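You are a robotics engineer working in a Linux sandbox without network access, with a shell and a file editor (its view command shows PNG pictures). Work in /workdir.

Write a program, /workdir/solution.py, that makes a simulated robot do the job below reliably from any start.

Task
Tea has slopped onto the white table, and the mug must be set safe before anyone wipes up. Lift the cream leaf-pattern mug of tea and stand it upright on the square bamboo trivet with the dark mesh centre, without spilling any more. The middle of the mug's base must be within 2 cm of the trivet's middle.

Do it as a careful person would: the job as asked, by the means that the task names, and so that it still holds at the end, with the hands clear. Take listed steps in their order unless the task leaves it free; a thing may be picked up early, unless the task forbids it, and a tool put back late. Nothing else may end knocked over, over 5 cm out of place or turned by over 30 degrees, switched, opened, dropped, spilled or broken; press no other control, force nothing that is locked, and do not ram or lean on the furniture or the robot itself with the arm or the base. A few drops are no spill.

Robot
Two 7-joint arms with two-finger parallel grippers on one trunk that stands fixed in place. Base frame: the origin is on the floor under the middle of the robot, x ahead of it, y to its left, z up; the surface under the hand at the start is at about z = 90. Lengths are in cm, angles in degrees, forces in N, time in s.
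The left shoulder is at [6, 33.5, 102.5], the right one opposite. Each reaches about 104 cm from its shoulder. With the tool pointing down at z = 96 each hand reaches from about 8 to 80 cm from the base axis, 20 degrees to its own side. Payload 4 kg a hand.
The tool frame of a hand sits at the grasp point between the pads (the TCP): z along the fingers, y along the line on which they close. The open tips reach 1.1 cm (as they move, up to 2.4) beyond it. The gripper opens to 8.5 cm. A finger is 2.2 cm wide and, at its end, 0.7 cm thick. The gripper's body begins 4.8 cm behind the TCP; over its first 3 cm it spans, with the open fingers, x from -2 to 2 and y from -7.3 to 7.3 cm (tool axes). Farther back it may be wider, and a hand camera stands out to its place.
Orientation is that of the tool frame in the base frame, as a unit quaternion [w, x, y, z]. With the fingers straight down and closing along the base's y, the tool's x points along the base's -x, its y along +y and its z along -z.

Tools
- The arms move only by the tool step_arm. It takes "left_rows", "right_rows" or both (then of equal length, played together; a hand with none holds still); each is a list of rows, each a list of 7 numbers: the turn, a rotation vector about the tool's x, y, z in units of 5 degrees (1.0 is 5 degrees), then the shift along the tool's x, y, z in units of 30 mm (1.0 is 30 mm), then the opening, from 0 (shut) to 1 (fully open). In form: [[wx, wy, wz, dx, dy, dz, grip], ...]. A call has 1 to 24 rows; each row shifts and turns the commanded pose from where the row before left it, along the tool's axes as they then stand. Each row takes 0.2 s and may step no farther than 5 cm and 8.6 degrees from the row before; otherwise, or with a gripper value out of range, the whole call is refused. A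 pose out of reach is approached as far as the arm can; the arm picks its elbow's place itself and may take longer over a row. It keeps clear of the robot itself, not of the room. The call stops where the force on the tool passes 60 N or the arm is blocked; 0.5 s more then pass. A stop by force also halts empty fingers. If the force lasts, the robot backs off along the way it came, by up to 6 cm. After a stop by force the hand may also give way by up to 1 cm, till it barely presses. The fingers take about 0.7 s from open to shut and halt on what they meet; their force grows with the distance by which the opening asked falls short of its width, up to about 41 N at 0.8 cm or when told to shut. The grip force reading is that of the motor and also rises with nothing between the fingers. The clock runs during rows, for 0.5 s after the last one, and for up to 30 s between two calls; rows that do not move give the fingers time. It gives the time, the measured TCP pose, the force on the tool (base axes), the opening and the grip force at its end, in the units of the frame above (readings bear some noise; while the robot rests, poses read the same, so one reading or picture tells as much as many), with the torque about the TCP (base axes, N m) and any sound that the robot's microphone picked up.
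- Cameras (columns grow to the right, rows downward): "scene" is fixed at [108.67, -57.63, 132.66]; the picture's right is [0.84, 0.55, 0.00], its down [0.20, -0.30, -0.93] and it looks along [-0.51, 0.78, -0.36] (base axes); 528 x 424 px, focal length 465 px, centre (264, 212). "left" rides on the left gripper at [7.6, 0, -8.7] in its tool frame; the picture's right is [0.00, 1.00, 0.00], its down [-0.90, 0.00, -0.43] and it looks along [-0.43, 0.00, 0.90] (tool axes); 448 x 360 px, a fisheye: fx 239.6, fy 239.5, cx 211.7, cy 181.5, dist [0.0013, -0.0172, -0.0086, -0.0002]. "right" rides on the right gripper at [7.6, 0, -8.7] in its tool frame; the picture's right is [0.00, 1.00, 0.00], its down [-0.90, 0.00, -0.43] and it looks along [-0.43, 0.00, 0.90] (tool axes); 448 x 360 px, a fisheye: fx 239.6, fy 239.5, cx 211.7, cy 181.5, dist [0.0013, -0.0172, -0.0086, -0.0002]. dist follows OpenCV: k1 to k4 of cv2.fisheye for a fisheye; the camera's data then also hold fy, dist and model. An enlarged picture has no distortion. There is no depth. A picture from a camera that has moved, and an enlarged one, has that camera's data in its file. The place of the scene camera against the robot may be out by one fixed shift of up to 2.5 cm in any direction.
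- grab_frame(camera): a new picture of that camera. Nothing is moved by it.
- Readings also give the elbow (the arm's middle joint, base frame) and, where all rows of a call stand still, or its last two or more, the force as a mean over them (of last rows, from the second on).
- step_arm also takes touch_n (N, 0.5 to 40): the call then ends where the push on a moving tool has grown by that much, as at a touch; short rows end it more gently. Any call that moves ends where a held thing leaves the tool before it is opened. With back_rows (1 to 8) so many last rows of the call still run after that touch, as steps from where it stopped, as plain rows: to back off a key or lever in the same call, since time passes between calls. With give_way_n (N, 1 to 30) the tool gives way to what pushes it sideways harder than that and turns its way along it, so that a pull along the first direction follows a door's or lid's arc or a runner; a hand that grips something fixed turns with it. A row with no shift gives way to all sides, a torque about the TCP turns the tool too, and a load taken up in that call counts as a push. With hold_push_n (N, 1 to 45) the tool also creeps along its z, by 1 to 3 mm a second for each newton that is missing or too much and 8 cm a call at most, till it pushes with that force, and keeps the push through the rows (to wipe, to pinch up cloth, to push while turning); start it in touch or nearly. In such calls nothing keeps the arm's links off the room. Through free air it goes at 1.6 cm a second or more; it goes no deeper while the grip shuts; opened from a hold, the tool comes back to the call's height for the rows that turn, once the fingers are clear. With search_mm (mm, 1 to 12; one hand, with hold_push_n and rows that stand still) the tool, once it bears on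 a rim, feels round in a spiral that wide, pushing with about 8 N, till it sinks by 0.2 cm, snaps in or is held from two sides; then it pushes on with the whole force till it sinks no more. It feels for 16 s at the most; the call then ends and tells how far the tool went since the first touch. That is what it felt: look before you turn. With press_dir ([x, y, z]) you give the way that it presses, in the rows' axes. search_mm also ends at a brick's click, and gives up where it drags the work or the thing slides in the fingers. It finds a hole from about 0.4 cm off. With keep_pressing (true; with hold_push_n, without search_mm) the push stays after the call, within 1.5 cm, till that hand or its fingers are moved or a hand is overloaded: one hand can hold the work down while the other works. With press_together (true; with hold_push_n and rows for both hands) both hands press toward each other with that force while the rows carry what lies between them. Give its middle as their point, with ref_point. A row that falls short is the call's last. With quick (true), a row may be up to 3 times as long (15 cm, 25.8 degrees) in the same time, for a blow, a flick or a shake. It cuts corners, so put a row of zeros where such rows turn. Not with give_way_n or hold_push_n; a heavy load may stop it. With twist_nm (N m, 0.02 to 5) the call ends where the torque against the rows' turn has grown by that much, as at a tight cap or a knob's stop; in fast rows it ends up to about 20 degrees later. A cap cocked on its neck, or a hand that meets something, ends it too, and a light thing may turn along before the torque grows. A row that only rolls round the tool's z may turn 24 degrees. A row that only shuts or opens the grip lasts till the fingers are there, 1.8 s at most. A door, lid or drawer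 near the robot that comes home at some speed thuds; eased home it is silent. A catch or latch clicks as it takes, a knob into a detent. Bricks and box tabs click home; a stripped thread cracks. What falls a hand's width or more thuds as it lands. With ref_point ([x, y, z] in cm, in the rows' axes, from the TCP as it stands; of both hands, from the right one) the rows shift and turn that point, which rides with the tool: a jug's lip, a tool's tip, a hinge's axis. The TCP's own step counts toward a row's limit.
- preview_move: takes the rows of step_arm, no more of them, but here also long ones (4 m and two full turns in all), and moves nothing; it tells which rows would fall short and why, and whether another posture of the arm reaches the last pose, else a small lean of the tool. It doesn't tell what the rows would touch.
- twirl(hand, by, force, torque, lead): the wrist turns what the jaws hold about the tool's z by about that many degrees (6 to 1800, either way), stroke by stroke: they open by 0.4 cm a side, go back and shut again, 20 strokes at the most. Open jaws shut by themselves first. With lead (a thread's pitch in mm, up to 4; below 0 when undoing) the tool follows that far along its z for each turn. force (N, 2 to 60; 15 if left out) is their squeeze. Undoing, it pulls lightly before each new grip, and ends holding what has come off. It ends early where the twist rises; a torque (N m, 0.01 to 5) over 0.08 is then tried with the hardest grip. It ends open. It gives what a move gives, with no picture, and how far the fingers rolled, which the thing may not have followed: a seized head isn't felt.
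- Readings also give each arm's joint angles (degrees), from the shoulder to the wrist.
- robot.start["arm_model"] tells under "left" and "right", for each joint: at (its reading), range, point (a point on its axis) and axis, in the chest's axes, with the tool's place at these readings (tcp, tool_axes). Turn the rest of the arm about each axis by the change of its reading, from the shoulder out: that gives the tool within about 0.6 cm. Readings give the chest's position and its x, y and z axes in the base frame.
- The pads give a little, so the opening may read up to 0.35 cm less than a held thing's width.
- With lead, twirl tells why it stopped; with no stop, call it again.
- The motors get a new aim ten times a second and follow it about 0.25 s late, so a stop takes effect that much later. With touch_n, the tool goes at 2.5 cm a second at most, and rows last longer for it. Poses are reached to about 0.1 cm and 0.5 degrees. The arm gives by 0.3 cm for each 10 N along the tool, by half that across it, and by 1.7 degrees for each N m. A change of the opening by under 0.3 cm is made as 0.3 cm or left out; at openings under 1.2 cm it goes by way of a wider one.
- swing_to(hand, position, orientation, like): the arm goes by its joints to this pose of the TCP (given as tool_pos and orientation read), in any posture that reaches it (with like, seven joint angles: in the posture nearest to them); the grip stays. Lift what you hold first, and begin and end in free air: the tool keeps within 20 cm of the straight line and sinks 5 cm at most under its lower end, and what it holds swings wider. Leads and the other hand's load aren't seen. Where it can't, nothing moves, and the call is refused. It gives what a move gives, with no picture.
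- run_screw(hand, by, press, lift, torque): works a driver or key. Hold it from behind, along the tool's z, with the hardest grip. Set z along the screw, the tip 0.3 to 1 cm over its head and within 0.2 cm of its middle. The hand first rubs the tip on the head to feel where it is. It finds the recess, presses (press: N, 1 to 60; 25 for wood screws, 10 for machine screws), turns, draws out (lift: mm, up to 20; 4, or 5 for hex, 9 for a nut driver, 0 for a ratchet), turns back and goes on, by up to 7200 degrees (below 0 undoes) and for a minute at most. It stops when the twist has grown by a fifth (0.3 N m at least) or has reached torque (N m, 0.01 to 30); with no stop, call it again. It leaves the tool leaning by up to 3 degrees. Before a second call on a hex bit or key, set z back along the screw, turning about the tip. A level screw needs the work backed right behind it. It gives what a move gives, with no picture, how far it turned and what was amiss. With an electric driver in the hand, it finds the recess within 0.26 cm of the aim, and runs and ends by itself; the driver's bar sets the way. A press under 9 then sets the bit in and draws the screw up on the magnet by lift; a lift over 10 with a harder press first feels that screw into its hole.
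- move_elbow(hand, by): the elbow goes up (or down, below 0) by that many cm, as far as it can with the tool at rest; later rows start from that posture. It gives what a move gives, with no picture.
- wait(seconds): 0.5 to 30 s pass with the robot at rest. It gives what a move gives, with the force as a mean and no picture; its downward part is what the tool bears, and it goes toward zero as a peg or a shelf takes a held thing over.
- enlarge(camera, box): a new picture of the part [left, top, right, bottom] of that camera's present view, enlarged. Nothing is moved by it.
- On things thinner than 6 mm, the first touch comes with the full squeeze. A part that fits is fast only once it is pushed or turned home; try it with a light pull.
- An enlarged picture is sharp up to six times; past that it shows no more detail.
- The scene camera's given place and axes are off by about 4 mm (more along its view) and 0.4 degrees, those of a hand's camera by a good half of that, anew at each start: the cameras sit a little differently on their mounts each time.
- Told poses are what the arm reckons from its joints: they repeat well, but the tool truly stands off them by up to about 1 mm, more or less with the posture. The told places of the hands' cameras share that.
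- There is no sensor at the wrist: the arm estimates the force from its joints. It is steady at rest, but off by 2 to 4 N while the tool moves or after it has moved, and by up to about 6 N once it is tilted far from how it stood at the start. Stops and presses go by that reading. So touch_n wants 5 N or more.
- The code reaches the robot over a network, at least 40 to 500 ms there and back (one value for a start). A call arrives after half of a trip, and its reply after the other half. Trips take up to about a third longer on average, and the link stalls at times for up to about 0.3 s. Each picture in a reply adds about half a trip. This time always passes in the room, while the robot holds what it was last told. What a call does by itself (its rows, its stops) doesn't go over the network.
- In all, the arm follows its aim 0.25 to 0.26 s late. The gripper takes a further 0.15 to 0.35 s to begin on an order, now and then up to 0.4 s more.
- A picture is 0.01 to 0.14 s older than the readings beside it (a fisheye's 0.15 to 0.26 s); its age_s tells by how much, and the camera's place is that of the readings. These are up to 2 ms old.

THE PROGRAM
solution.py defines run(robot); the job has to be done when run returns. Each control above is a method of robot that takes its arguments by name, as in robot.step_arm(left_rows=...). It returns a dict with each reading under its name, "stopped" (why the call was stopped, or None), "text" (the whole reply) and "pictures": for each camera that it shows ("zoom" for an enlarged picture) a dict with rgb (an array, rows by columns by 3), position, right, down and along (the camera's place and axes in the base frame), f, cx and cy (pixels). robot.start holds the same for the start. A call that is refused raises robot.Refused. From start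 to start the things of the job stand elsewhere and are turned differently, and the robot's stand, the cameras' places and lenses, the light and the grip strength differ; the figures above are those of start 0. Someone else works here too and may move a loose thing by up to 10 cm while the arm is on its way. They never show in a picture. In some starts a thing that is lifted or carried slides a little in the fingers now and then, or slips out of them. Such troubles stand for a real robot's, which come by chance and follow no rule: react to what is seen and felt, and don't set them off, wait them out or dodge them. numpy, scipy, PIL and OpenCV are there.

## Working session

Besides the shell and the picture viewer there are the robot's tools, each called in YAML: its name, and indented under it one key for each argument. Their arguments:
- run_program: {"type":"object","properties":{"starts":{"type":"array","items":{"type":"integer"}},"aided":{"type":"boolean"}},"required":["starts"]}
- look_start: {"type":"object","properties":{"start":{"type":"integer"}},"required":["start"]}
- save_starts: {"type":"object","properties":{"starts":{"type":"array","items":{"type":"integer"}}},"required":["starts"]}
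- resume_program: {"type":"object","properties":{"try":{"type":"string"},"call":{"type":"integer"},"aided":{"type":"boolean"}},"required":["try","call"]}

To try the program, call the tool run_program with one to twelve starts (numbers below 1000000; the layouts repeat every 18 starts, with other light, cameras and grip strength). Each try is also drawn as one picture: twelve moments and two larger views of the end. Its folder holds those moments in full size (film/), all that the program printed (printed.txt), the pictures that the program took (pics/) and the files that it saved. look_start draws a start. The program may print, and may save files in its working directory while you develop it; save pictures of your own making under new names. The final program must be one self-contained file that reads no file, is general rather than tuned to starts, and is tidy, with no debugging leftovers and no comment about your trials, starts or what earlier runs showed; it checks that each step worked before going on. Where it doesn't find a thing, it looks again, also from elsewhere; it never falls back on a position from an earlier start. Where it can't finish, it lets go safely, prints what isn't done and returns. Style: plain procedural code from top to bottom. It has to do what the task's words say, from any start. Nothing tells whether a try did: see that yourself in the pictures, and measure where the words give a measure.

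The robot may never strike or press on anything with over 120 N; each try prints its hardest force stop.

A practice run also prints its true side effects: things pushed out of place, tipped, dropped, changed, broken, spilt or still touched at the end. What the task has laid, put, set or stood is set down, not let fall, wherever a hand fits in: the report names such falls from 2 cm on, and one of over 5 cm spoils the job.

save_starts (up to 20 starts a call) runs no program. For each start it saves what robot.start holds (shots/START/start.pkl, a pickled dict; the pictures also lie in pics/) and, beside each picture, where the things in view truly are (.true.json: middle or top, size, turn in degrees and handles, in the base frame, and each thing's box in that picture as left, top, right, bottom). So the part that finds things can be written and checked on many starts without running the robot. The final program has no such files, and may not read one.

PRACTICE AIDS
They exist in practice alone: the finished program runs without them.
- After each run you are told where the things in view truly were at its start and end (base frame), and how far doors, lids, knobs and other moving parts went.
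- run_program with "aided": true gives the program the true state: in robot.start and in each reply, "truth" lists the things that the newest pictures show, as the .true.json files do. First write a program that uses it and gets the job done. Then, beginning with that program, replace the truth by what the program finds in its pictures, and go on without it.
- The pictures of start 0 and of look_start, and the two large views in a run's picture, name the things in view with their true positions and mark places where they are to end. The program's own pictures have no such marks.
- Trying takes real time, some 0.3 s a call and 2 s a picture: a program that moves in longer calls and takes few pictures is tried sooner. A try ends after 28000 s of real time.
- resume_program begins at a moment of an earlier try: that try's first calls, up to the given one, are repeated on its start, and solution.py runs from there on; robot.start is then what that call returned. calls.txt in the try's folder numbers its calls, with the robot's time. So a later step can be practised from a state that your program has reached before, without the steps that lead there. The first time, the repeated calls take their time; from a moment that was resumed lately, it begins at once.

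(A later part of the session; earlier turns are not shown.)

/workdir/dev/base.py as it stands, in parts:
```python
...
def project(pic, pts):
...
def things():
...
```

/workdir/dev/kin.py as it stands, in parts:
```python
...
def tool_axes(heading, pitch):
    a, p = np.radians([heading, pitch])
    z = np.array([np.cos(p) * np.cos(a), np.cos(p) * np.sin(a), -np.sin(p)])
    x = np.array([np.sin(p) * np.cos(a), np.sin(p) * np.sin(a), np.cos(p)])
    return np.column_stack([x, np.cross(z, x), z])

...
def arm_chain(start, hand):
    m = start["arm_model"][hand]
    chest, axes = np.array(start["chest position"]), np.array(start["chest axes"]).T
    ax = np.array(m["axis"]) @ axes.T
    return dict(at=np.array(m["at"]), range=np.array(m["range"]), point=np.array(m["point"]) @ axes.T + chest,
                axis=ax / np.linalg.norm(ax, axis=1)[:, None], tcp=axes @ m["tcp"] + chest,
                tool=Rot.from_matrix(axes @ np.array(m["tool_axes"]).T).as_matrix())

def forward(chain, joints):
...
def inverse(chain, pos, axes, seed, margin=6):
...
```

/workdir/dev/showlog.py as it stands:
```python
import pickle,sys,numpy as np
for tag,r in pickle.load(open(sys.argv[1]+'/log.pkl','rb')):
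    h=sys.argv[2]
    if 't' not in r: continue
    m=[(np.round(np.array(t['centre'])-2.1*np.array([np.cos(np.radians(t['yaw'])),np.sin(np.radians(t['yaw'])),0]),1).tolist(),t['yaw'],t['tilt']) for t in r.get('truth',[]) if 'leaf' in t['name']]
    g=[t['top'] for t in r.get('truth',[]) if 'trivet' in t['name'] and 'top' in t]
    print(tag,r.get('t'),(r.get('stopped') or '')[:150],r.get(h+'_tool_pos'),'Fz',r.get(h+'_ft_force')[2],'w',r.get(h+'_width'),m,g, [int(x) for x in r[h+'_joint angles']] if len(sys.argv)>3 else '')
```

View /workdir/v.png

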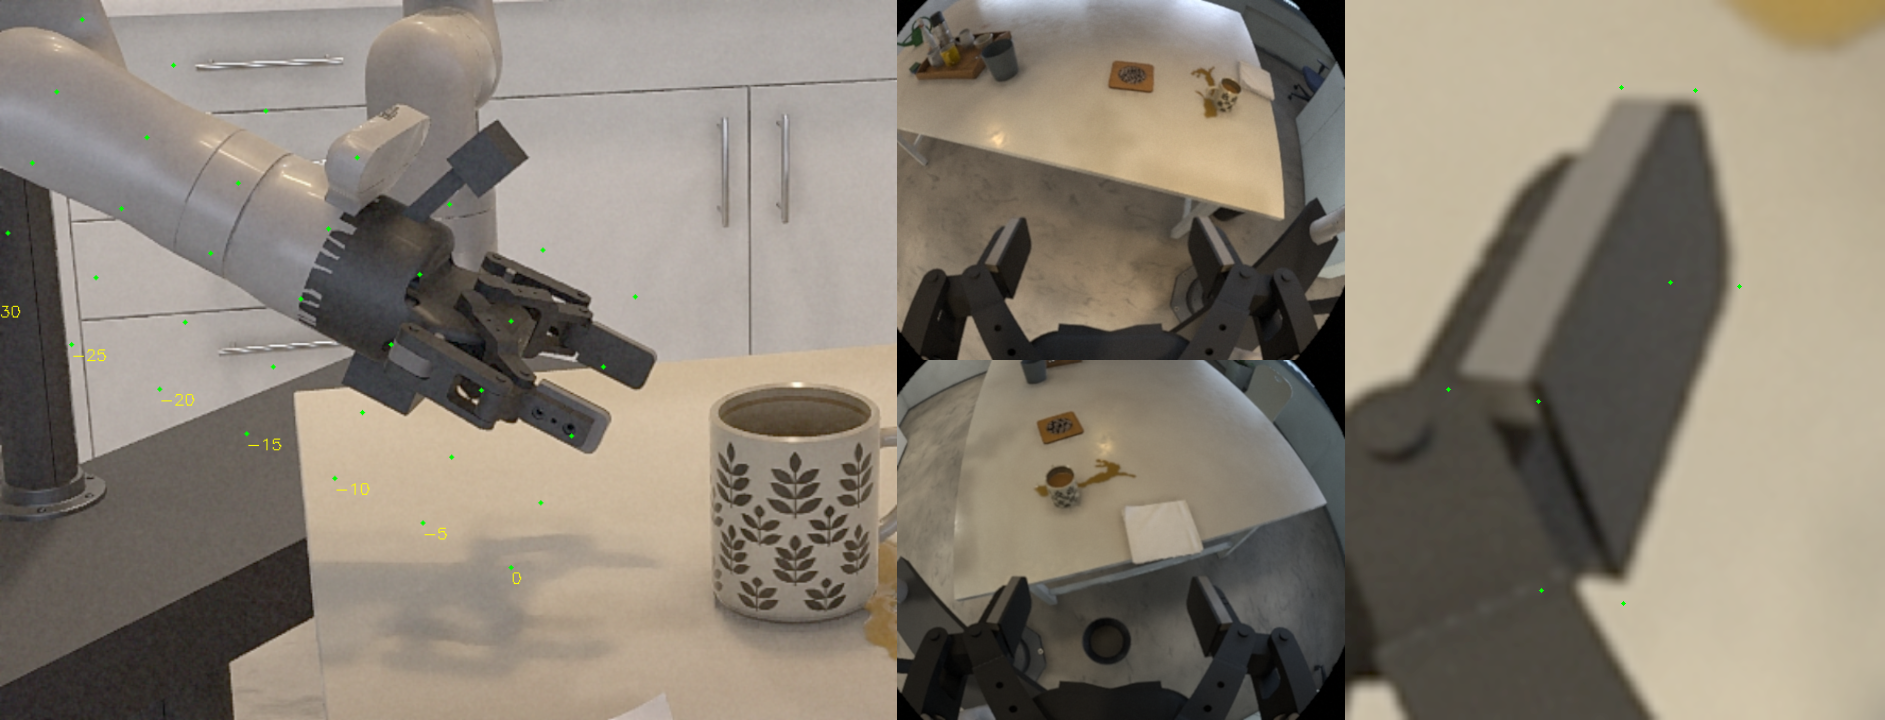

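```bash
cd /workdir; cat > dev/t3.py <<'E'
import pickle,numpy as np,sys
sys.path.insert(0,'dev')
from kin import *
np.set_printoptions(precision=1,suppress=True)
s=pickle.load(open('shots/0/start.pkl','rb'))
c=arm_chain(s,'right')
def torque(q):
    p,R,P,A=forward(c,np.array(q,float))
    S,E,W=P[1],P[3],P[5]
    u=(E-S)/42.08; f=(W-E)/31.43; z=R[:,2]
    ms=[(1.164,S+9.96*u),(1.164,S+32.8*u),(.93,E+7.5*f),(.678,E+27.2*f),(.678,W+4.5*z),(.5,W+13.6*z),(1.25,W+22*z),(.66,p)]
    M=sum(np.cross((x-S)/100,[0,0,-9.81*m]) for m,x in ms)
    return abs(M@A[1])
for q in ([30.9,57.2,7.5,47.7,-21.2,11.3,15.7],[30.4,59.3,7.0,44.3,-21.2,12.4,16.1],[30.2,60.8,5.7,47.7,-17.8,11,13.8],[-149,-74,-112,39,-102,32,45]):
    print(round(torque(q),2))
for r in (92,96.5):
  for pitch in (10,15,20,25,30,35):
    out=[]
    for off in (0,15,30):
        q=inverse(c,np.array([6+r,-33.5,99.]),tool_axes(off,pitch),[0,50,0,60,0,20,0])
        out.append(None if q is None else round(torque(q),2))
    print(r,pitch,out)
E
python3 dev/t3.py; python3 dev/showlog.py runs/003_start2 right 1 | grep -E '^over'; python3 dev/showlog.py runs/003_start0 left 1 | grep -E '^(view|pre|at|over)'
```

```text
37.13
37.68
37.54
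38.23
92 10 [np.float64(36.16), np.float64(34.66), np.float64(35.22)]
92 15 [np.float64(36.19), np.float64(34.88), np.float64(35.56)]
92 20 [np.float64(36.27), np.float64(35.28), np.float64(36.04)]
92 25 [np.float64(36.46), np.float64(35.87), np.float64(36.69)]
92 30 [np.float64(36.73), np.float64(36.46), np.float64(37.37)]
92 35 [np.float64(37.11), np.float64(37.11), np.float64(38.24)]
96.5 10 [np.float64(38.28), np.float64(37.17), np.float64(38.75)]
96.5 15 [np.float64(38.34), np.float64(37.53), np.float64(39.05)]
96.5 20 [np.float64(38.46), np.float64(38.02), np.float64(39.6)]
96.5 25 [np.float64(38.7), np.float64(38.61), None]
96.5 30 [np.float64(39.03), np.float64(39.21), None]
96.5 35 [np.float64(39.52), None, None]
over 37.9  [95.7, -7.38, 99.97] Fz -0.9 w 8.0 [([95.9, -7.4, 97.7], 67.0, 0)] [[95.7, -7.4, 90.9]] [23, 59, 21, 53, -77, 11, 61]
view 17.7  [57.4, -10.78, 109.08] Fz 3.1 w 8.53 [([64.4, -9.8, 94.7], 57.0, 0)] [[97.1, 19.4, 90.9]] [41, 38, -32, 65, 65, 74, -87]
pre 20.9  [56.9, -10.64, 96.83] Fz 3.4 w 8.53 [([64.4, -9.8, 94.7], 57.0, 0)] [[97.1, 19.4, 90.9]] [52, 47, -19, 88, 92, 71, -128]
at 24.9  [64.44, -9.71, 96.96] Fz 2.9 w 8.53 [([64.4, -9.8, 94.7], 57.0, 0)] [[97.1, 19.4, 90.9]] [46, 50, -17, 81, 94, 64, -123]
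over 38.8  [97.07, 19.41, 99.9] Fz -1.6 w 8.0 [([97.0, 19.4, 97.2], 42.0, 2)] [[97.1, 19.4, 90.9]] [15, 57, 17, 57, 95, -8, -107]
```

```bash
cd /workdir; python3 - <<'E'
import pickle,cv2,numpy as np
cols=[]
for st in (0,2,3,5,7,8):
    L=pickle.load(open(f'runs/003_start{st}/log.pkl','rb'))
    ims=[cv2.resize(r['pictures']['zoom']['rgb'][:,:,::-1],(300,300),interpolation=cv2.INTER_AREA) for tag,r in L if tag in('look_zm','over_zt')]
    cols.append(np.vstack(ims))
cv2.imwrite('v.png',np.hstack(cols))
E
```

```text
(no output)
```

View /workdir/v.png

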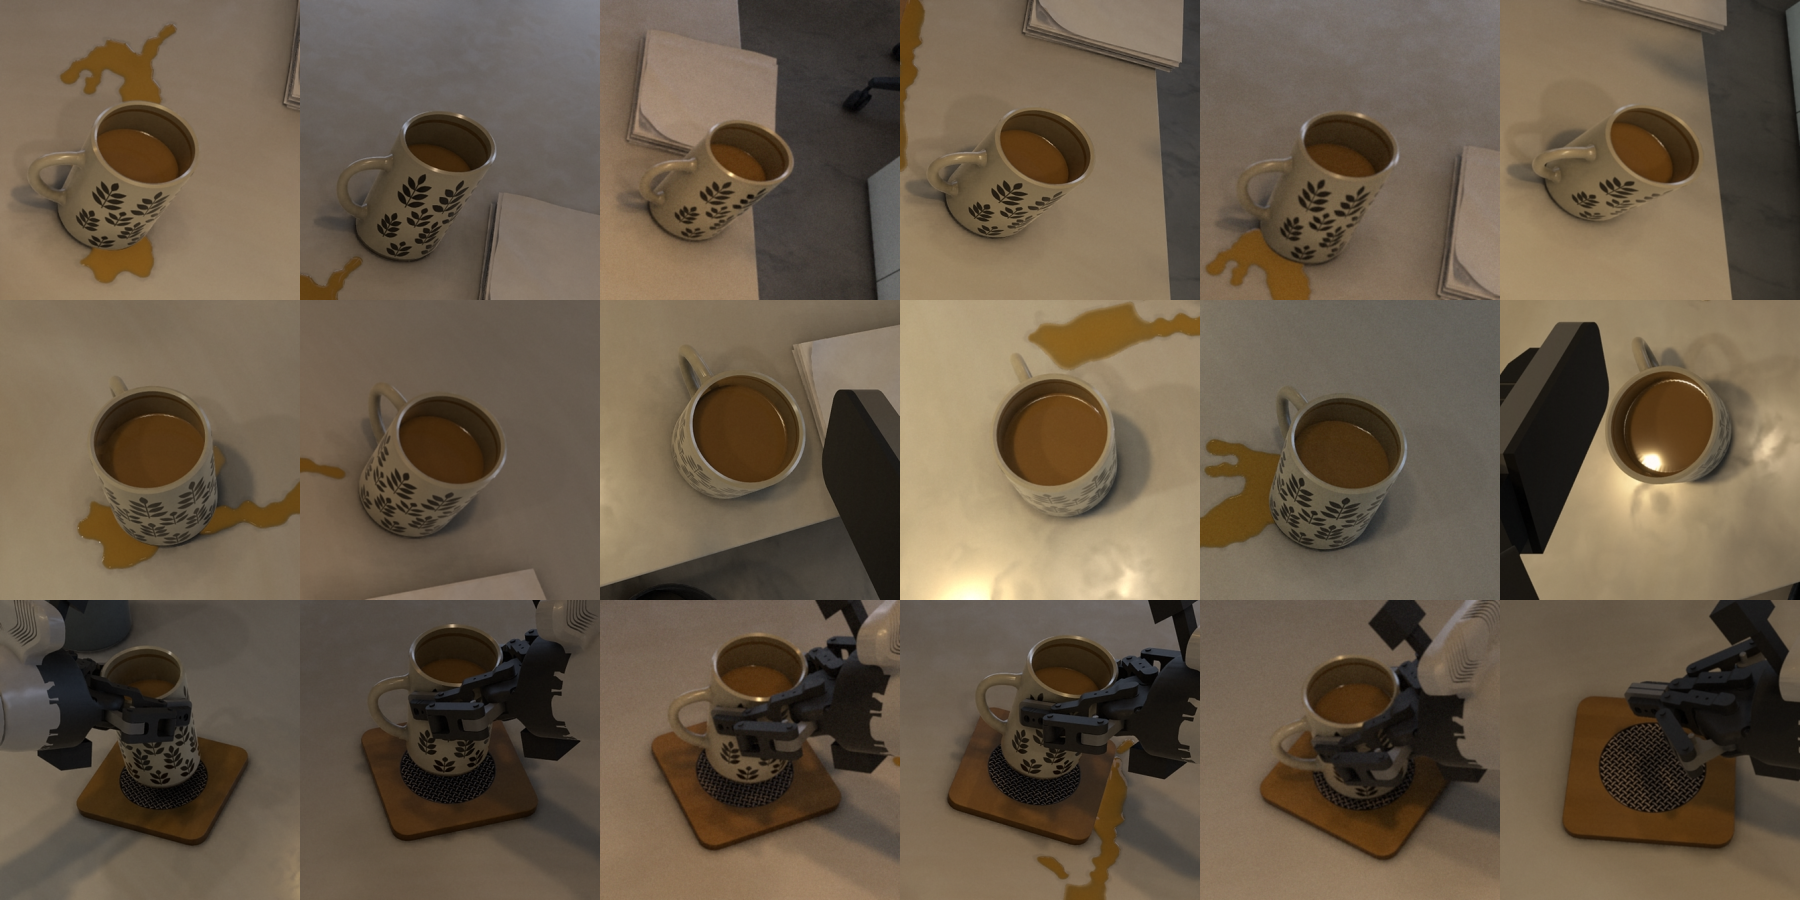

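```bash
cd /workdir; cat > dev/t4.py <<'E'
import pickle,cv2,numpy as np,sys
sys.path.insert(0,'dev')
from base import *
def samp(pic,P):
    u=project(pic,P).astype(np.float32)
    return cv2.remap(pic['rgb'][:,:,::-1].copy(),u[...,0],u[...,1],cv2.INTER_CUBIC)
def tr(r):
    t=[t for t in r['truth'] if 'leaf' in t['name']][0]; y=np.radians(t['yaw'])
    return np.array(t['centre'])-2.1*np.array([np.cos(y),np.sin(y),0])-[0,0,4.7],y
def grid(im,step,lab0=(0,0)):
    im=(255*(im/255.)**0.6).astype(np.uint8)
    for x in range(0,im.shape[1],step):
        for y in range(0,im.shape[0],step): cv2.circle(im,(x,y),1,(0,255,0),-1)
    return im
top=[];un=[]
for st in (2,7,0):
    L=pickle.load(open(f'runs/003_start{st}/log.pkl','rb'))
    zs=[r for tag,r in L if tag=='look_zm']
    b,y=tr(zs[0]); e=np.array([np.cos(y),np.sin(y),0])
    r_,z_=np.meshgrid(np.arange(0,10,1/40),np.arange(11,-1,-1/40))
    if st!=0: top.append(grid(samp(zs[0]['pictures']['zoom'],b+r_[...,None]*e+z_[...,None]*[0,0,1]),40))
    if st!=7:
      for r in zs:
        a_,z_=np.meshgrid(np.radians(np.arange(-180,180,0.4))+y,np.arange(10,-0.5,-1/16))
        un.append(samp(r['pictures']['zoom'],b+np.stack([4*np.cos(a_),4*np.sin(a_),z_],-1)))
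L=pickle.load(open(f'runs/003_start5/log.pkl','rb'))
r=[r for tag,r in L if tag=='at' and r.get('pictures')][0]; b,y=tr(r)
x_,y_=np.meshgrid(np.arange(-6,6,1/40),np.arange(6,-6,-1/40))
top.append(grid(samp(r['pictures']['right'],b+np.stack([x_,y_,0*x_+9.4],-1)),40))
r=[r for tag,r in L if tag=='look_zt'][1]
t=[t for t in r['truth'] if 'trivet' in t['name'] and 'top' in t][0]; a=np.radians(t['yaw']+4.3)
x_,y_=np.meshgrid(np.arange(-10,10,1/24),np.arange(10,-10,-1/24))
top.append(grid(samp(r['pictures']['zoom'],t['top']+np.stack([x_*np.cos(a)-y_*np.sin(a),x_*np.sin(a)+y_*np.cos(a),0*x_],-1)),24))
T=np.hstack([x[:480] for x in top]); U=np.vstack([np.hstack(un[:2]),np.hstack(un[2:])])
W=min(T.shape[1],U.shape[1]); U=cv2.resize(U,(T.shape[1],U.shape[0]))
cv2.imwrite('v.png',np.vstack([T,U]))
E
python3 dev/t4.py
```

```text
(no output)
```

View /workdir/v.png

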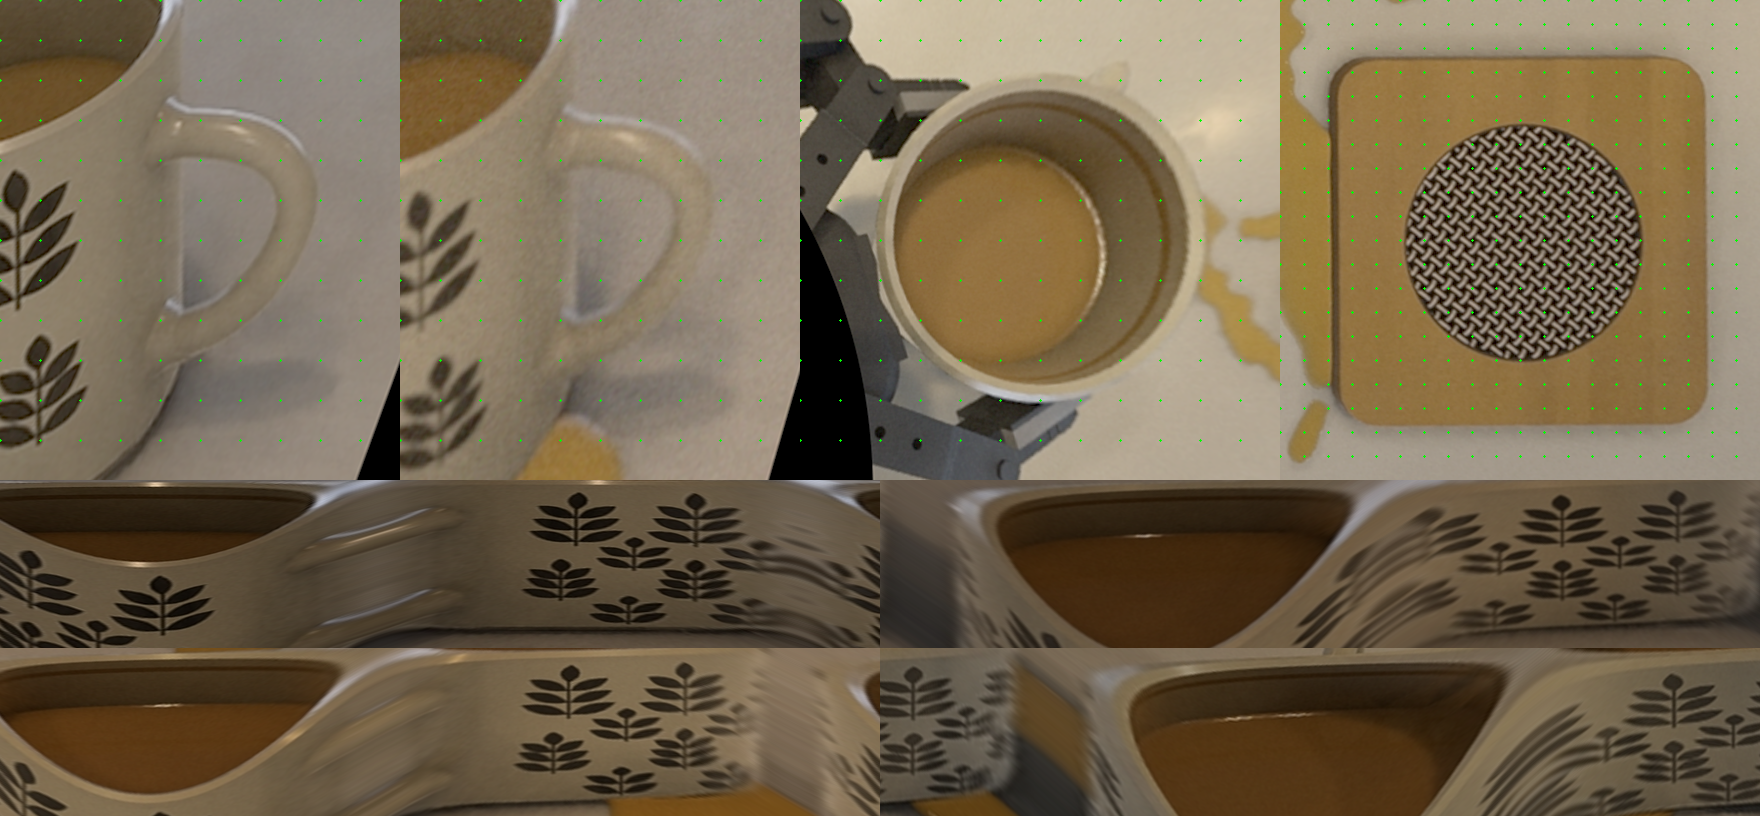

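```bash
cd /workdir; cat > dev/p1_see.py <<'E'
"""Lift the leaf-pattern mug of tea and stand it on the middle of the bamboo trivet.

Both hands first go to lookouts, from which their cameras find the mug, its handle and the trivet.
One hand then takes the mug round its body, carries it low and level in short stages and sets it
down by touch. The view from the lookouts is also the check at the end.
Lengths are in cm and angles in degrees; places are in the base frame.
"""
import cv2
import numpy as np
from scipy.ndimage import map_coordinates, maximum_filter, shift
from scipy.optimize import least_squares
from scipy.spatial.transform import Rotation

UP = np.array([0.0, 0.0, 1.0])
TABLE_Z = 90.0

# The things. The handle's middle line is given as (distance from the mug's axis, depth under the rim).
MUG_HEIGHT, MUG_RADIUS, MOUTH_RADIUS = 9.4, 4.0, 3.68
HANDLE_LINE = np.array([[4.8, 1.7], [5.5, 1.8], [6.1, 1.9], [6.7, 2.15], [7.2, 2.7], [7.4, 3.4], [7.35, 4.0],
                        [7.15, 4.6], [6.8, 5.3], [6.3, 5.9], [5.6, 6.35], [4.8, 6.7]])
HANDLE_RADIUS = 0.52
TRIVET_HALF, TRIVET_THICK, MESH_RADIUS = 7.65, 0.9, 4.95


# ---------------------------------------------------------------- geometry

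def toward(heading):
    """The level unit vector, or vectors, of that heading."""
    a = np.radians(heading)
    return np.stack([np.cos(a), np.sin(a), np.zeros_like(a)], -1)


def heading_of(vector):
    return np.degrees(np.arctan2(vector[1], vector[0]))


def wrap(angle):
    return (angle + 180) % 360 - 180


def unit(vectors):
    return vectors / np.maximum(np.linalg.norm(vectors, axis=-1, keepdims=True), 1e-9)


def apart(a, b):
    """The level distance between two places."""
    return np.hypot(a[0] - b[0], a[1] - b[1])


def lean_turn(lean):
    """The rotation that tips an upright thing by the angles about x and y in lean."""
    return Rotation.from_rotvec([lean[0], lean[1], 0], degrees=True).as_matrix()


# ---------------------------------------------------------------- pictures

def with_layers(pic):
    """Add the logarithmic layers that the search uses; their differences don't depend on light or colour cast."""
    log = cv2.GaussianBlur(np.log(pic["rgb"].astype(np.float32) + 8), (0, 0), 0.7)
    return dict(pic, blue=log[..., 2], brown=log[..., 0] - log[..., 2], grey=log.mean(-1))


def project(pic, points):
    """The pixels (column, row) at which the picture shows these places."""
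    ray = points - np.asarray(pic["position"])
    x, y, z = ray @ pic["right"], ray @ pic["down"], ray @ pic["along"]
    if pic.get("model") == "fisheye":
        r = np.maximum(np.hypot(x, y), 1e-9)
        angle = np.minimum(np.arctan2(r, z), 1.4)
        scale = angle * np.polyval([*pic["dist"][::-1], 1], angle ** 2) / r
    else:
        scale = 1 / np.maximum(z, 1e-3)
    return np.stack([pic["cx"] + pic["f"] * scale * x, pic["cy"] + pic.get("fy", pic["f"]) * scale * y], -1)


def read(image, pixels):
    """The image's values at these pixels; nan outside it."""
    return map_coordinates(image, [pixels[..., 1], pixels[..., 0]], order=1, cval=np.nan)


def sample(pic, layer, points):
    return read(pic[layer], project(pic, points))


def fit_outline(pic, layer, outline, guess, looseness, reaches):
    """Move a model's outline onto the picture's edges.

    outline(params) gives points and the directions in which the layer rises across them. Edges are sought
    within each of the reaches in turn; looseness tells how far each parameter is likely to lie from the guess.
    Returns the parameters and, for each point, whether an edge bears it out.
    """
    params = guess = np.array(guess, float)
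    for reach in reaches:
        points, rising = outline(params)
        offsets = np.linspace(-reach, reach, 41)[:, None, None]
        rise = np.nan_to_num(sample(pic, layer, points + (offsets + 0.12) * rising)
                             - sample(pic, layer, points + (offsets - 0.12) * rising))
        best, strength = rise.argmax(0), rise.max(0)
        seen = (strength > 0.08) & (best > 0) & (best < 40)
        if seen.sum() < 8:
            return guess, np.zeros(len(points), bool)
        edges = project(pic, points + offsets[best, 0] * rising)
        across = project(pic, points + rising) - project(pic, points)
        along = np.roll(points, 1, 0) - points
        along = project(pic, points + 0.1 * unit(along - (along * rising).sum(1)[:, None] * rising)) - project(pic, points)
        normal = unit(along[:, ::-1] * [1, -1])
        pixels_per_cm = pic["f"] / np.linalg.norm(points - pic["position"], axis=1)

        def misses(p):
            return ((project(pic, outline(p)[0]) - edges) * normal).sum(1) / pixels_per_cm

        def residuals(p):
            return np.r_[misses(p)[seen], 0.05 * (p - guess) / looseness]

        params = least_squares(residuals, params, loss="cauchy", f_scale=reach / 8, max_nfev=15).x
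    return params, seen & (np.abs(misses(params)) < 0.12)
E
python3 - <<'E'
s=open('/workdir/dev/p1_see.py').read()
s=s[:s.index('def fit_outline')]
s+='''def fit_outline(pic, layer, outline, guess, looseness, reaches):
    """Move a model's outline onto the picture's edges.

    outline(params) gives points, the outline's direction at each, and the direction in which the layer rises
    across it. Edges are sought within each of the reaches in turn; looseness tells how far each parameter is
    likely to lie from the guess. Returns the parameters and, for each point, whether an edge bears it out.
    """
    params = guess = np.array(guess, float)
    for reach in reaches:
        points, along, rising = outline(params)
        pixels = project(pic, points)
        normal = unit((project(pic, points + 0.1 * along) - pixels)[:, ::-1] * [1, -1])
        normal *= np.sign(((project(pic, points + 0.1 * rising) - pixels) * normal).sum(1))[:, None]
        per_cm = pic["f"] / np.linalg.norm(points.mean(0) - pic["position"])
        offsets = np.linspace(-reach, reach, 61) * per_cm
        gap = max(1.5, 0.08 * per_cm)
        ahead, behind = (read(pic[layer], pixels + (offsets + g)[:, None, None] * normal) for g in (gap, -gap))
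        rise = np.nan_to_num(ahead - behind)
        best = rise.argmax(0)
        seen = (rise.max(0) > 0.08) & (best > 0) & (best < len(offsets) - 1)
        if seen.sum() < 10:
            return guess, np.zeros(len(points), bool)
        edges = pixels + offsets[best, None] * normal

        def misses(p):
            return ((project(pic, outline(p)[0]) - edges) * normal).sum(1) / per_cm

        def residuals(p):
            return np.r_[misses(p)[seen], 0.05 * (p - guess) / looseness]

        params = least_squares(residuals, params, loss="cauchy", f_scale=reach / 8, max_nfev=15).x
    return params, seen & (np.abs(misses(params)) < max(0.08, 1.2 / per_cm))


def ring_spots(pic, z, brown_radii, plain_radii):
    """Places at height z that have brown all round them at some radii and none at others, best first."""
    step = 0.5
    x, y = np.meshgrid(np.arange(15, 130, step), np.arange(-70, 70, step), indexing="ij")
    plan = np.stack([x, y, np.full_like(x, z)], -1)
    brown = sample(pic, "brown", plan)
    score = np.zeros_like(x)
    for way in toward(np.arange(0, 360, 15.0)):
        inner, outer = ([shift(brown, -way[:2] * r / step, order=0, cval=np.nan) for r in radii]
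                        for radii in (brown_radii, plain_radii))
        score += np.clip(np.nan_to_num(np.min(inner, 0) - np.max(outer, 0)) / 0.3, -0.5, 1) / 24
    peaks = (score == maximum_filter(score, 13)) & (score > 0.25)
    order = np.argsort(-score[peaks])
    return list(zip(score[peaks][order], plan[peaks][order]))


# ---------------------------------------------------------------- the mug

def mug_spots(pic):
    return ring_spots(pic, TABLE_Z + MUG_HEIGHT, [1.2, 2.7], [4.6])


def mouth_outline(params):
    """The inner edge of the rim, from the rim's middle (x, y, z) and the mug's lean about x and y."""
    turn = lean_turn(params[3:])
    ways = np.arange(0, 360, 4.0)
    out = toward(ways) @ turn.T
    return params[:3] + MOUTH_RADIUS * out, toward(ways + 90) @ turn.T, out


def fit_mug(pic, rim, close, lean=(0, 0)):
    """The rim's middle and the mug's lean near a guess, or None. Only a close view tells height and lean."""
    looseness = np.array([5, 5, 3, 15, 15] if close else [5, 5, 0.01, 0.05, 0.05])
    ring = toward(np.arange(0, 360, 10.0))
    steps = np.arange(-2.1, 2.2, 0.3)
    tries = np.stack(np.meshgrid(steps, steps, steps[::2] if close else 0), -1).reshape(-1, 1, 3) + rim
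    rise = sample(pic, "blue", tries + (MOUTH_RADIUS + 0.25) * ring) - sample(pic, "blue", tries + (MOUTH_RADIUS - 0.25) * ring)
    rim = tries[np.clip(np.nan_to_num(rise), -0.4, 0.4).sum(1).argmax(), 0]
    params, borne = fit_outline(pic, "blue", mouth_outline, [*rim, *lean], looseness, [0.6, 0.35, 0.2, 0.2])
    return {"rim": params[:3], "lean": params[3:], "q": borne.mean()}


def leaf_cover(pic, rim, headings):
    """How much of the mug's wall is dark leaves at each heading; nan where the wall faces away."""
    ways = toward(headings)
    wall = rim + MUG_RADIUS * ways - np.linspace(1.2, 8.2, 50)[:, None, None] * UP
    grey = np.nan_to_num(sample(pic, "grey", wall))
    glaze = cv2.morphologyEx(grey, cv2.MORPH_CLOSE, np.ones((13, 5)))
    facing = ways @ toward(heading_of(pic["position"] - rim)) > 0.45
    return np.where(facing, (glaze - grey > 0.35).mean(0), np.nan)


def handle_edges(pic, rim, headings):
    """How well the picture's edges run along both sides of a handle that points to each heading."""
    line = rim + HANDLE_LINE[:, :1] * toward(headings)[:, None] - HANDLE_LINE[:, 1:] * UP
    sight = unit(pic["position"] - line)
    side = unit(np.cross(np.gradient(line, axis=1), sight))
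    ray = line + np.linspace(0, 14, 29)[:, None, None, None] * sight - rim
    hidden = ((np.hypot(ray[..., 0], ray[..., 1]) < MUG_RADIUS + 0.3) & (ray[..., 2] < 0.3)).any(0)
    offsets = HANDLE_RADIUS * np.array([[0.7, 1, 1.3], [-0.7, -1, -1.3]])[..., None, None, None]
    points = line + offsets * side
    grey = dict(pic, grey=cv2.GaussianBlur(pic["grey"], (0, 0), 1.0))
    across, along = (np.abs(sample(grey, "grey", points + 0.12 * way) - sample(grey, "grey", points - 0.12 * way))
                     for way in (side, np.cross(side, sight)))
    edge = np.clip(np.nan_to_num(across - 1.5 * along) / 0.08, -1, 1).max(1).mean(0)
    return np.where(hidden, 0.2, edge).mean(1)


# ---------------------------------------------------------------- the trivet

def trivet_spots(pic):
    return ring_spots(pic, TABLE_Z + TRIVET_THICK, [6.3], [3.2, 11.5])


def trivet_outline(params, eye):
    """The edges of the bamboo, from its middle (x, y) and turn: four sides, then the circle round the mesh."""
    middle = np.array([params[0], params[1], TABLE_Z + TRIVET_THICK])
    sides = params[2] + np.repeat([0, 90, 180, 270], 15)
    out, along = toward(sides), toward(sides + 90)
    square = middle + TRIVET_HALF * out + np.tile(np.linspace(-5.8, 5.8, 15), 4)[:, None] * along
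    square[:, 2] -= TRIVET_THICK * (((eye - square) * out).sum(1) > 0)
    ways = np.arange(0, 360, 9.0)
    return (np.vstack([square, middle + MESH_RADIUS * toward(ways)]), np.vstack([along, toward(ways + 90)]),
            np.vstack([-out, toward(ways)]))


def fit_trivet(pic, middle):
    """The middle of the trivet's top and its turn near a guess, or None."""
    def outline(params):
        return trivet_outline(params, pic["position"])

    steps = np.arange(-2.4, 2.5, 0.4)
    moves = np.stack(np.meshgrid(steps, steps, 0), -1).reshape(-1, 1, 3)
    tries = []
    for turn in range(0, 90, 5):
        points, _, rising = outline([middle[0], middle[1], turn])
        rise = sample(pic, "brown", points + moves + 0.4 * rising) - sample(pic, "brown", points + moves - 0.4 * rising)
        score = np.clip(np.nan_to_num(rise), -0.3, 0.3).sum(1)
        tries.append((score.max(), *(middle + moves[score.argmax(), 0])[:2], turn))
    params, borne = fit_outline(pic, "brown", outline, max(tries)[1:], np.array([3, 3, 20]), [0.8, 0.5, 0.3])
    return {"top": np.array([params[0], params[1], TABLE_Z + TRIVET_THICK]), "turn": params[2], "q": (borne[:60].mean(), borne[60:].mean())}


# ---------------------------------------------------------------- the hand's own camera

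def camera_shift(pic, tcp, axes, width):
    """How far the hand's camera sits off its told place, judged by where it shows the open pads."""
    def outline(params):
        points, along, rising = [], [], []
        for side in (-1, 1):
            for z in np.linspace(-2.3, 0.4, 12):
                points.append([-1.1, side * width / 2, z]), along.append([0, 0, 1]), rising.append([0, -side, 0])
            for y in np.linspace(0.15, 0.55, 5):
                points.append([1.1, side * (width / 2 + y), 0.95]), along.append([0, 1, 0]), rising.append([0, 0, 1])
        return tcp + np.array(points) @ axes.T - params, np.array(along) @ axes.T, np.array(rising) @ axes.T

    params, borne = fit_outline(pic, "grey", outline, np.zeros(3), 0.5, [0.5, 0.25])
    return params, borne.mean()
'''
open('/workdir/dev/p1_see.py','w').write(s)
E
cat > dev/e1.py <<'E'
import pickle,sys,time,numpy as np
sys.path.insert(0,'dev')
from p1_see import *
np.set_printoptions(precision=2,suppress=True,linewidth=200)
def tr(r):
    t=[t for t in r['truth'] if 'leaf' in t['name']]
    if not t: return None,None
    t=t[0]
    return np.array(t['centre'])-2.1*toward(t['yaw'])+[0,0,4.7],t['yaw']
def tg(r):
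    t=[t for t in r['truth'] if 'trivet' in t['name'] and 'top' in t]
    return np.array(t[0]['top']) if t else None
def pose(rep, hand):
    return np.array(rep[hand + "_tool_pos"]), Rotation.from_quat(np.roll(rep[hand + "_orientation"], -1)).as_matrix()
H=np.arange(0,360,3.)
for st in range(9):
    L=pickle.load(open(f'runs/003_start{st}/log.pkl','rb'))
    print('== start',st); hs=[];lc=[]
    for tag,r in L:
        if 't' in r: last=r
        if not r.get('pictures') or tag=='start': continue
        cam,pic=list(r['pictures'].items())[0]; pic=with_layers(pic)
        m,yaw=tr(r); g=tg(r); t0=time.time()
        if tag=='look':
            print(tag,cam,'mug',[(round(float(s),2),round(float(apart(p,m)),1)) for s,p in mug_spots(pic)[:3]],'tri',[(round(float(s),2),round(float(apart(p,g)),1)) for s,p in trivet_spots(pic)[:3]],round(time.time()-t0,2))
        if tag=='look_zm':
            f=fit_mug(pic,m+[.8,-.7,0],False); hs.append(handle_edges(pic,f['rim'],H)); lc.append(leaf_cover(pic,f['rim'],H))
            print('   mug',f['rim']-m,round(f['q'],2),'handle',wrap(H[hs[-1].argmax()]-yaw),hs[-1].max().round(2),'leaf',np.nanmean(lc[-1]).round(2),round(time.time()-t0,2))
            if len(hs)==2:
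                s=sum(hs); print('   both',wrap(H[s.argmax()]-yaw),s.max().round(2),'second',s[abs(wrap(H-yaw))>25].max().round(2))
        if tag in('look_zt','over_zt'):
            f=fit_trivet(pic,g+[.8,-.7,0]); print('   ',tag,f['top']-g,np.array(f['q']),round(time.time()-t0,2))
E
python3 dev/e1.py
```

```text
== start 0
look left mug [(0.92, 0.4), (0.72, 80.3), (0.69, 38.9)] tri [(1.0, 0.6), (1.0, 0.4), (1.0, 0.9)] 0.09
   mug [ 0.26 -0.08  0.  ] 1.0 handle 0.0 0.76 leaf 0.26 0.03
    look_zt [ 0.13 -0.09  0.  ] [0.5  0.45] 0.05
look right mug [(1.0, 0.3), (1.0, 0.3), (1.0, 0.4)] tri [(1.0, 1.6), (1.0, 1.7), (1.0, 0.8)] 0.08
   mug [-0.2   0.16 -0.  ] 1.0 handle 108.0 0.31 leaf 0.28 0.02
   both 0.0 1.07 second 0.44
    look_zt [-0.37 -0.06  0.  ] [0.5  0.42] 0.05
    over_zt [-0.39  0.2   0.  ] [0.48 0.45] 0.05
== start 1
look left mug [(1.0, 1.0), (1.0, 0.5), (1.0, 0.6)] tri [(1.0, 0.4), (1.0, 0.4), (1.0, 0.9)] 0.09
   mug [ 0.43 -0.15 -0.  ] 1.0 handle 0.0 0.78 leaf 0.16 0.02
    look_zt [ 0.47 -0.21  0.  ] [0.73 0.57] 0.05
look right mug [(1.0, 0.8), (0.66, 40.0), (0.62, 24.5)] tri [(1.0, 1.3), (1.0, 1.5), (1.0, 1.3)] 0.08
   mug [0.03 0.02 0.  ] 0.94 handle 0.0 0.66 leaf 0.0 0.02
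   both 0.0 1.44 second 0.81
    look_zt [-0.33  0.24  0.  ] [0.52 0.3 ] 0.06
    over_zt [ 0.45 -0.25  0.  ] [0.63 0.55] 0.05
== start 2
look left mug [(1.0, 1.0), (1.0, 1.0), (1.0, 1.3)] tri [(1.0, 0.7), (1.0, 1.1), (0.4, 23.5)] 0.08
   mug [ 0.06 -0.2   0.28] 1.0 handle 3.0 0.7 leaf 0.3 0.02
    look_zt [ 0.24 -0.51  0.  ] [0.75 0.68] 0.05
look right mug [(1.0, 0.6), (1.0, 0.3), (1.0, 0.7)] tri [(1.0, 0.8), (1.0, 1.1), (1.0, 0.3)] 0.08
   mug [ 0.36  0.15 -0.  ] 1.0 handle 0.0 0.63 leaf 0.32 0.02
   both 0.0 1.29 second 0.62
    look_zt [ 0.23 -0.05  0.  ] [0.57 0.38] 0.05
    over_zt [ 0.26 -0.52  0.  ] [0.67 0.62] 0.05
== start 3
look left mug [(1.0, 0.3), (1.0, 0.4), (1.0, 0.3)] tri [(1.0, 0.6), (1.0, 0.8), (1.0, 0.8)] 0.08
   mug [-0.3  -0.13 -0.  ] 1.0 handle 3.0 0.78 leaf 0.2 0.02
    look_zt [-0.07 -0.16  0.  ] [0.4  0.47] 0.06
look right mug [(1.0, 0.4), (1.0, 0.7), (1.0, 0.3)] tri [(1.0, 0.6), (1.0, 0.6), (1.0, 1.5)] 0.09
   mug [0.27 0.01 0.  ] 1.0 handle 0.0 0.64 leaf 0.0 0.02
   both 3.0 1.24 second 0.59
    look_zt [0.47 0.09 0.  ] [0.82 0.1 ] 0.05
    over_zt [ 0.01 -0.26  0.  ] [0.45 0.38] 0.06
== start 4
look left mug [(1.0, 0.6), (1.0, 0.9), (1.0, 0.8)] tri [(1.0, 0.1), (1.0, 0.7), (1.0, 0.4)] 0.08
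   mug [ 0.1  -0.07  0.  ] 1.0 handle 0.0 0.58 leaf 0.21 0.02
    look_zt [-0.03 -0.14  0.  ] [0.87 0.65] 0.05
look right mug [(1.0, 0.5), (1.0, 0.6), (1.0, 0.8)] tri [(1.0, 1.3), (1.0, 1.0), (1.0, 0.7)] 0.08
   mug [ 0.01 -0.3   0.  ] 1.0 handle 0.0 0.62 leaf 0.06 0.02
   both 0.0 1.19 second 0.46
    look_zt [-0.07 -0.41  0.  ] [0.55 0.4 ] 0.06
    over_zt [ 0.1  -0.14  0.  ] [0.52 0.6 ] 0.05
== start 5
look left mug [(1.0, 0.4), (1.0, 0.9), (1.0, 0.5)] tri [(1.0, 0.8), (0.42, 12.1), (0.37, 20.7)] 0.08
   mug [ 0.26  0.05 -0.  ] 1.0 handle 0.0 0.73 leaf 0.22 0.03
    look_zt [ 0.12 -0.39  0.  ] [0.75 0.55] 0.05
look right mug [(1.0, 0.4), (1.0, 0.4), (1.0, 0.2)] tri [(1.0, 0.7), (1.0, 0.9), (1.0, 0.6)] 0.08
   mug [0.11 0.09 0.  ] 1.0 handle 0.0 0.67 leaf 0.0 0.02
   both 0.0 1.4 second 0.43
    look_zt [ 0.19 -0.07  0.  ] [0.58 0.38] 0.06
    over_zt [ 0.16 -0.39  0.  ] [0.58 0.7 ] 0.05
== start 6
look left mug [(1.0, 0.9), (1.0, 1.1), (1.0, 0.4)] tri [(1.0, 0.9), (1.0, 0.9), (1.0, 0.7)] 0.08
   mug [ 0.48  0.1  -0.  ] 1.0 handle 0.0 0.62 leaf 0.23 0.03
    look_zt [-0.09  0.1   0.  ] [0.5  0.38] 0.06
look right mug [(0.99, 0.8), (0.66, 22.1), (0.64, 12.5)] tri [(1.0, 1.5), (1.0, 0.2), (1.0, 0.5)] 0.08
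   mug [ 0.19 -0.11 -0.38] 1.0 handle 0.0 0.61 leaf 0.08 0.02
   both 0.0 1.22 second 0.47
    look_zt [-0.31 -0.77  0.  ] [0.5  0.38] 0.05
    over_zt [-0.16  0.09  0.  ] [0.52 0.33] 0.05
== start 7
look left mug [(1.0, 0.1), (0.72, 88.0), (0.61, 16.2)] tri [(1.0, 1.1), (1.0, 1.2), (1.0, 0.5)] 0.08
   mug [ 0.12 -0.37 -0.  ] 1.0 handle 3.0 0.65 leaf 0.25 0.02
    look_zt [-0.33 -0.13  0.  ] [0.48 0.53] 0.06
look right mug [(1.0, 0.4), (1.0, 0.6), (1.0, 0.5)] tri [(1.0, 1.2), (1.0, 0.5), (1.0, 1.2)] 0.08
   mug [-0.05  0.07 -0.  ] 1.0 handle 0.0 0.52 leaf 0.35 0.03
   both 0.0 1.14 second 0.57
    look_zt [-0.55  0.07  0.  ] [0.5 0.4] 0.06
    over_zt [-0.18 -0.19  0.  ] [0.3  0.45] 0.06
== start 8
look left mug [(1.0, 0.4), (1.0, 0.3), (1.0, 0.7)] tri [(1.0, 1.4), (1.0, 1.1), (1.0, 1.6)] 0.08
   mug [-0.34 -0.36  0.  ] 0.99 handle 3.0 0.75 leaf 0.15 0.03
    look_zt [-0.38 -0.15  0.  ] [0.75 0.28] 0.05
look right mug [(0.94, 1.1), (0.64, 90.6), (0.64, 25.0)] tri [(1.0, 0.7), (1.0, 0.6), (1.0, 1.2)] 0.08
   mug [ 0.33  0.14 -0.  ] 0.96 handle 0.0 0.57 leaf 0.0 0.02
   both 0.0 1.27 second 0.41
    look_zt [ 0.18 -0.    0.  ] [0.7  0.17] 0.05
    over_zt [-0.39 -0.17  0.  ] [0.67 0.33] 0.05
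```

```bash
cd /workdir; cat > dev/e2.py <<'E'
exec(open('dev/e1.py').read().split('H=np')[0])
ims=[]
for st,tg_,k in ((8,'look_zt',1),(7,'look_zt',0),(7,'over_zt',0)):
    L=pickle.load(open(f'runs/003_start{st}/log.pkl','rb'))
    r=[r for tag,r in L if tag==tg_][k]; pic=with_layers(r['pictures']['zoom']); f=fit_trivet(pic,tg(r))
    P=project(pic,trivet_outline([*f['top'][:2],f['turn']],pic['position'])[0])
    col=[]
    for im in (pic['rgb'][:,:,::-1].copy(), cv2.cvtColor(np.clip(pic['brown']*150,0,255).astype(np.uint8),cv2.COLOR_GRAY2BGR)):
        im=cv2.resize(im[50:400],None,fx=1.4,fy=1.4)
        for p in (P-[0,50]+.5)*1.4: cv2.circle(im,(int(p[0]),int(p[1])),1,(0,255,0),-1)
        col.append(im)
    ims.append(np.vstack(col))
cv2.imwrite('v.png',np.hstack(ims))
E
python3 dev/e2.py
```

```text
(no output)
```

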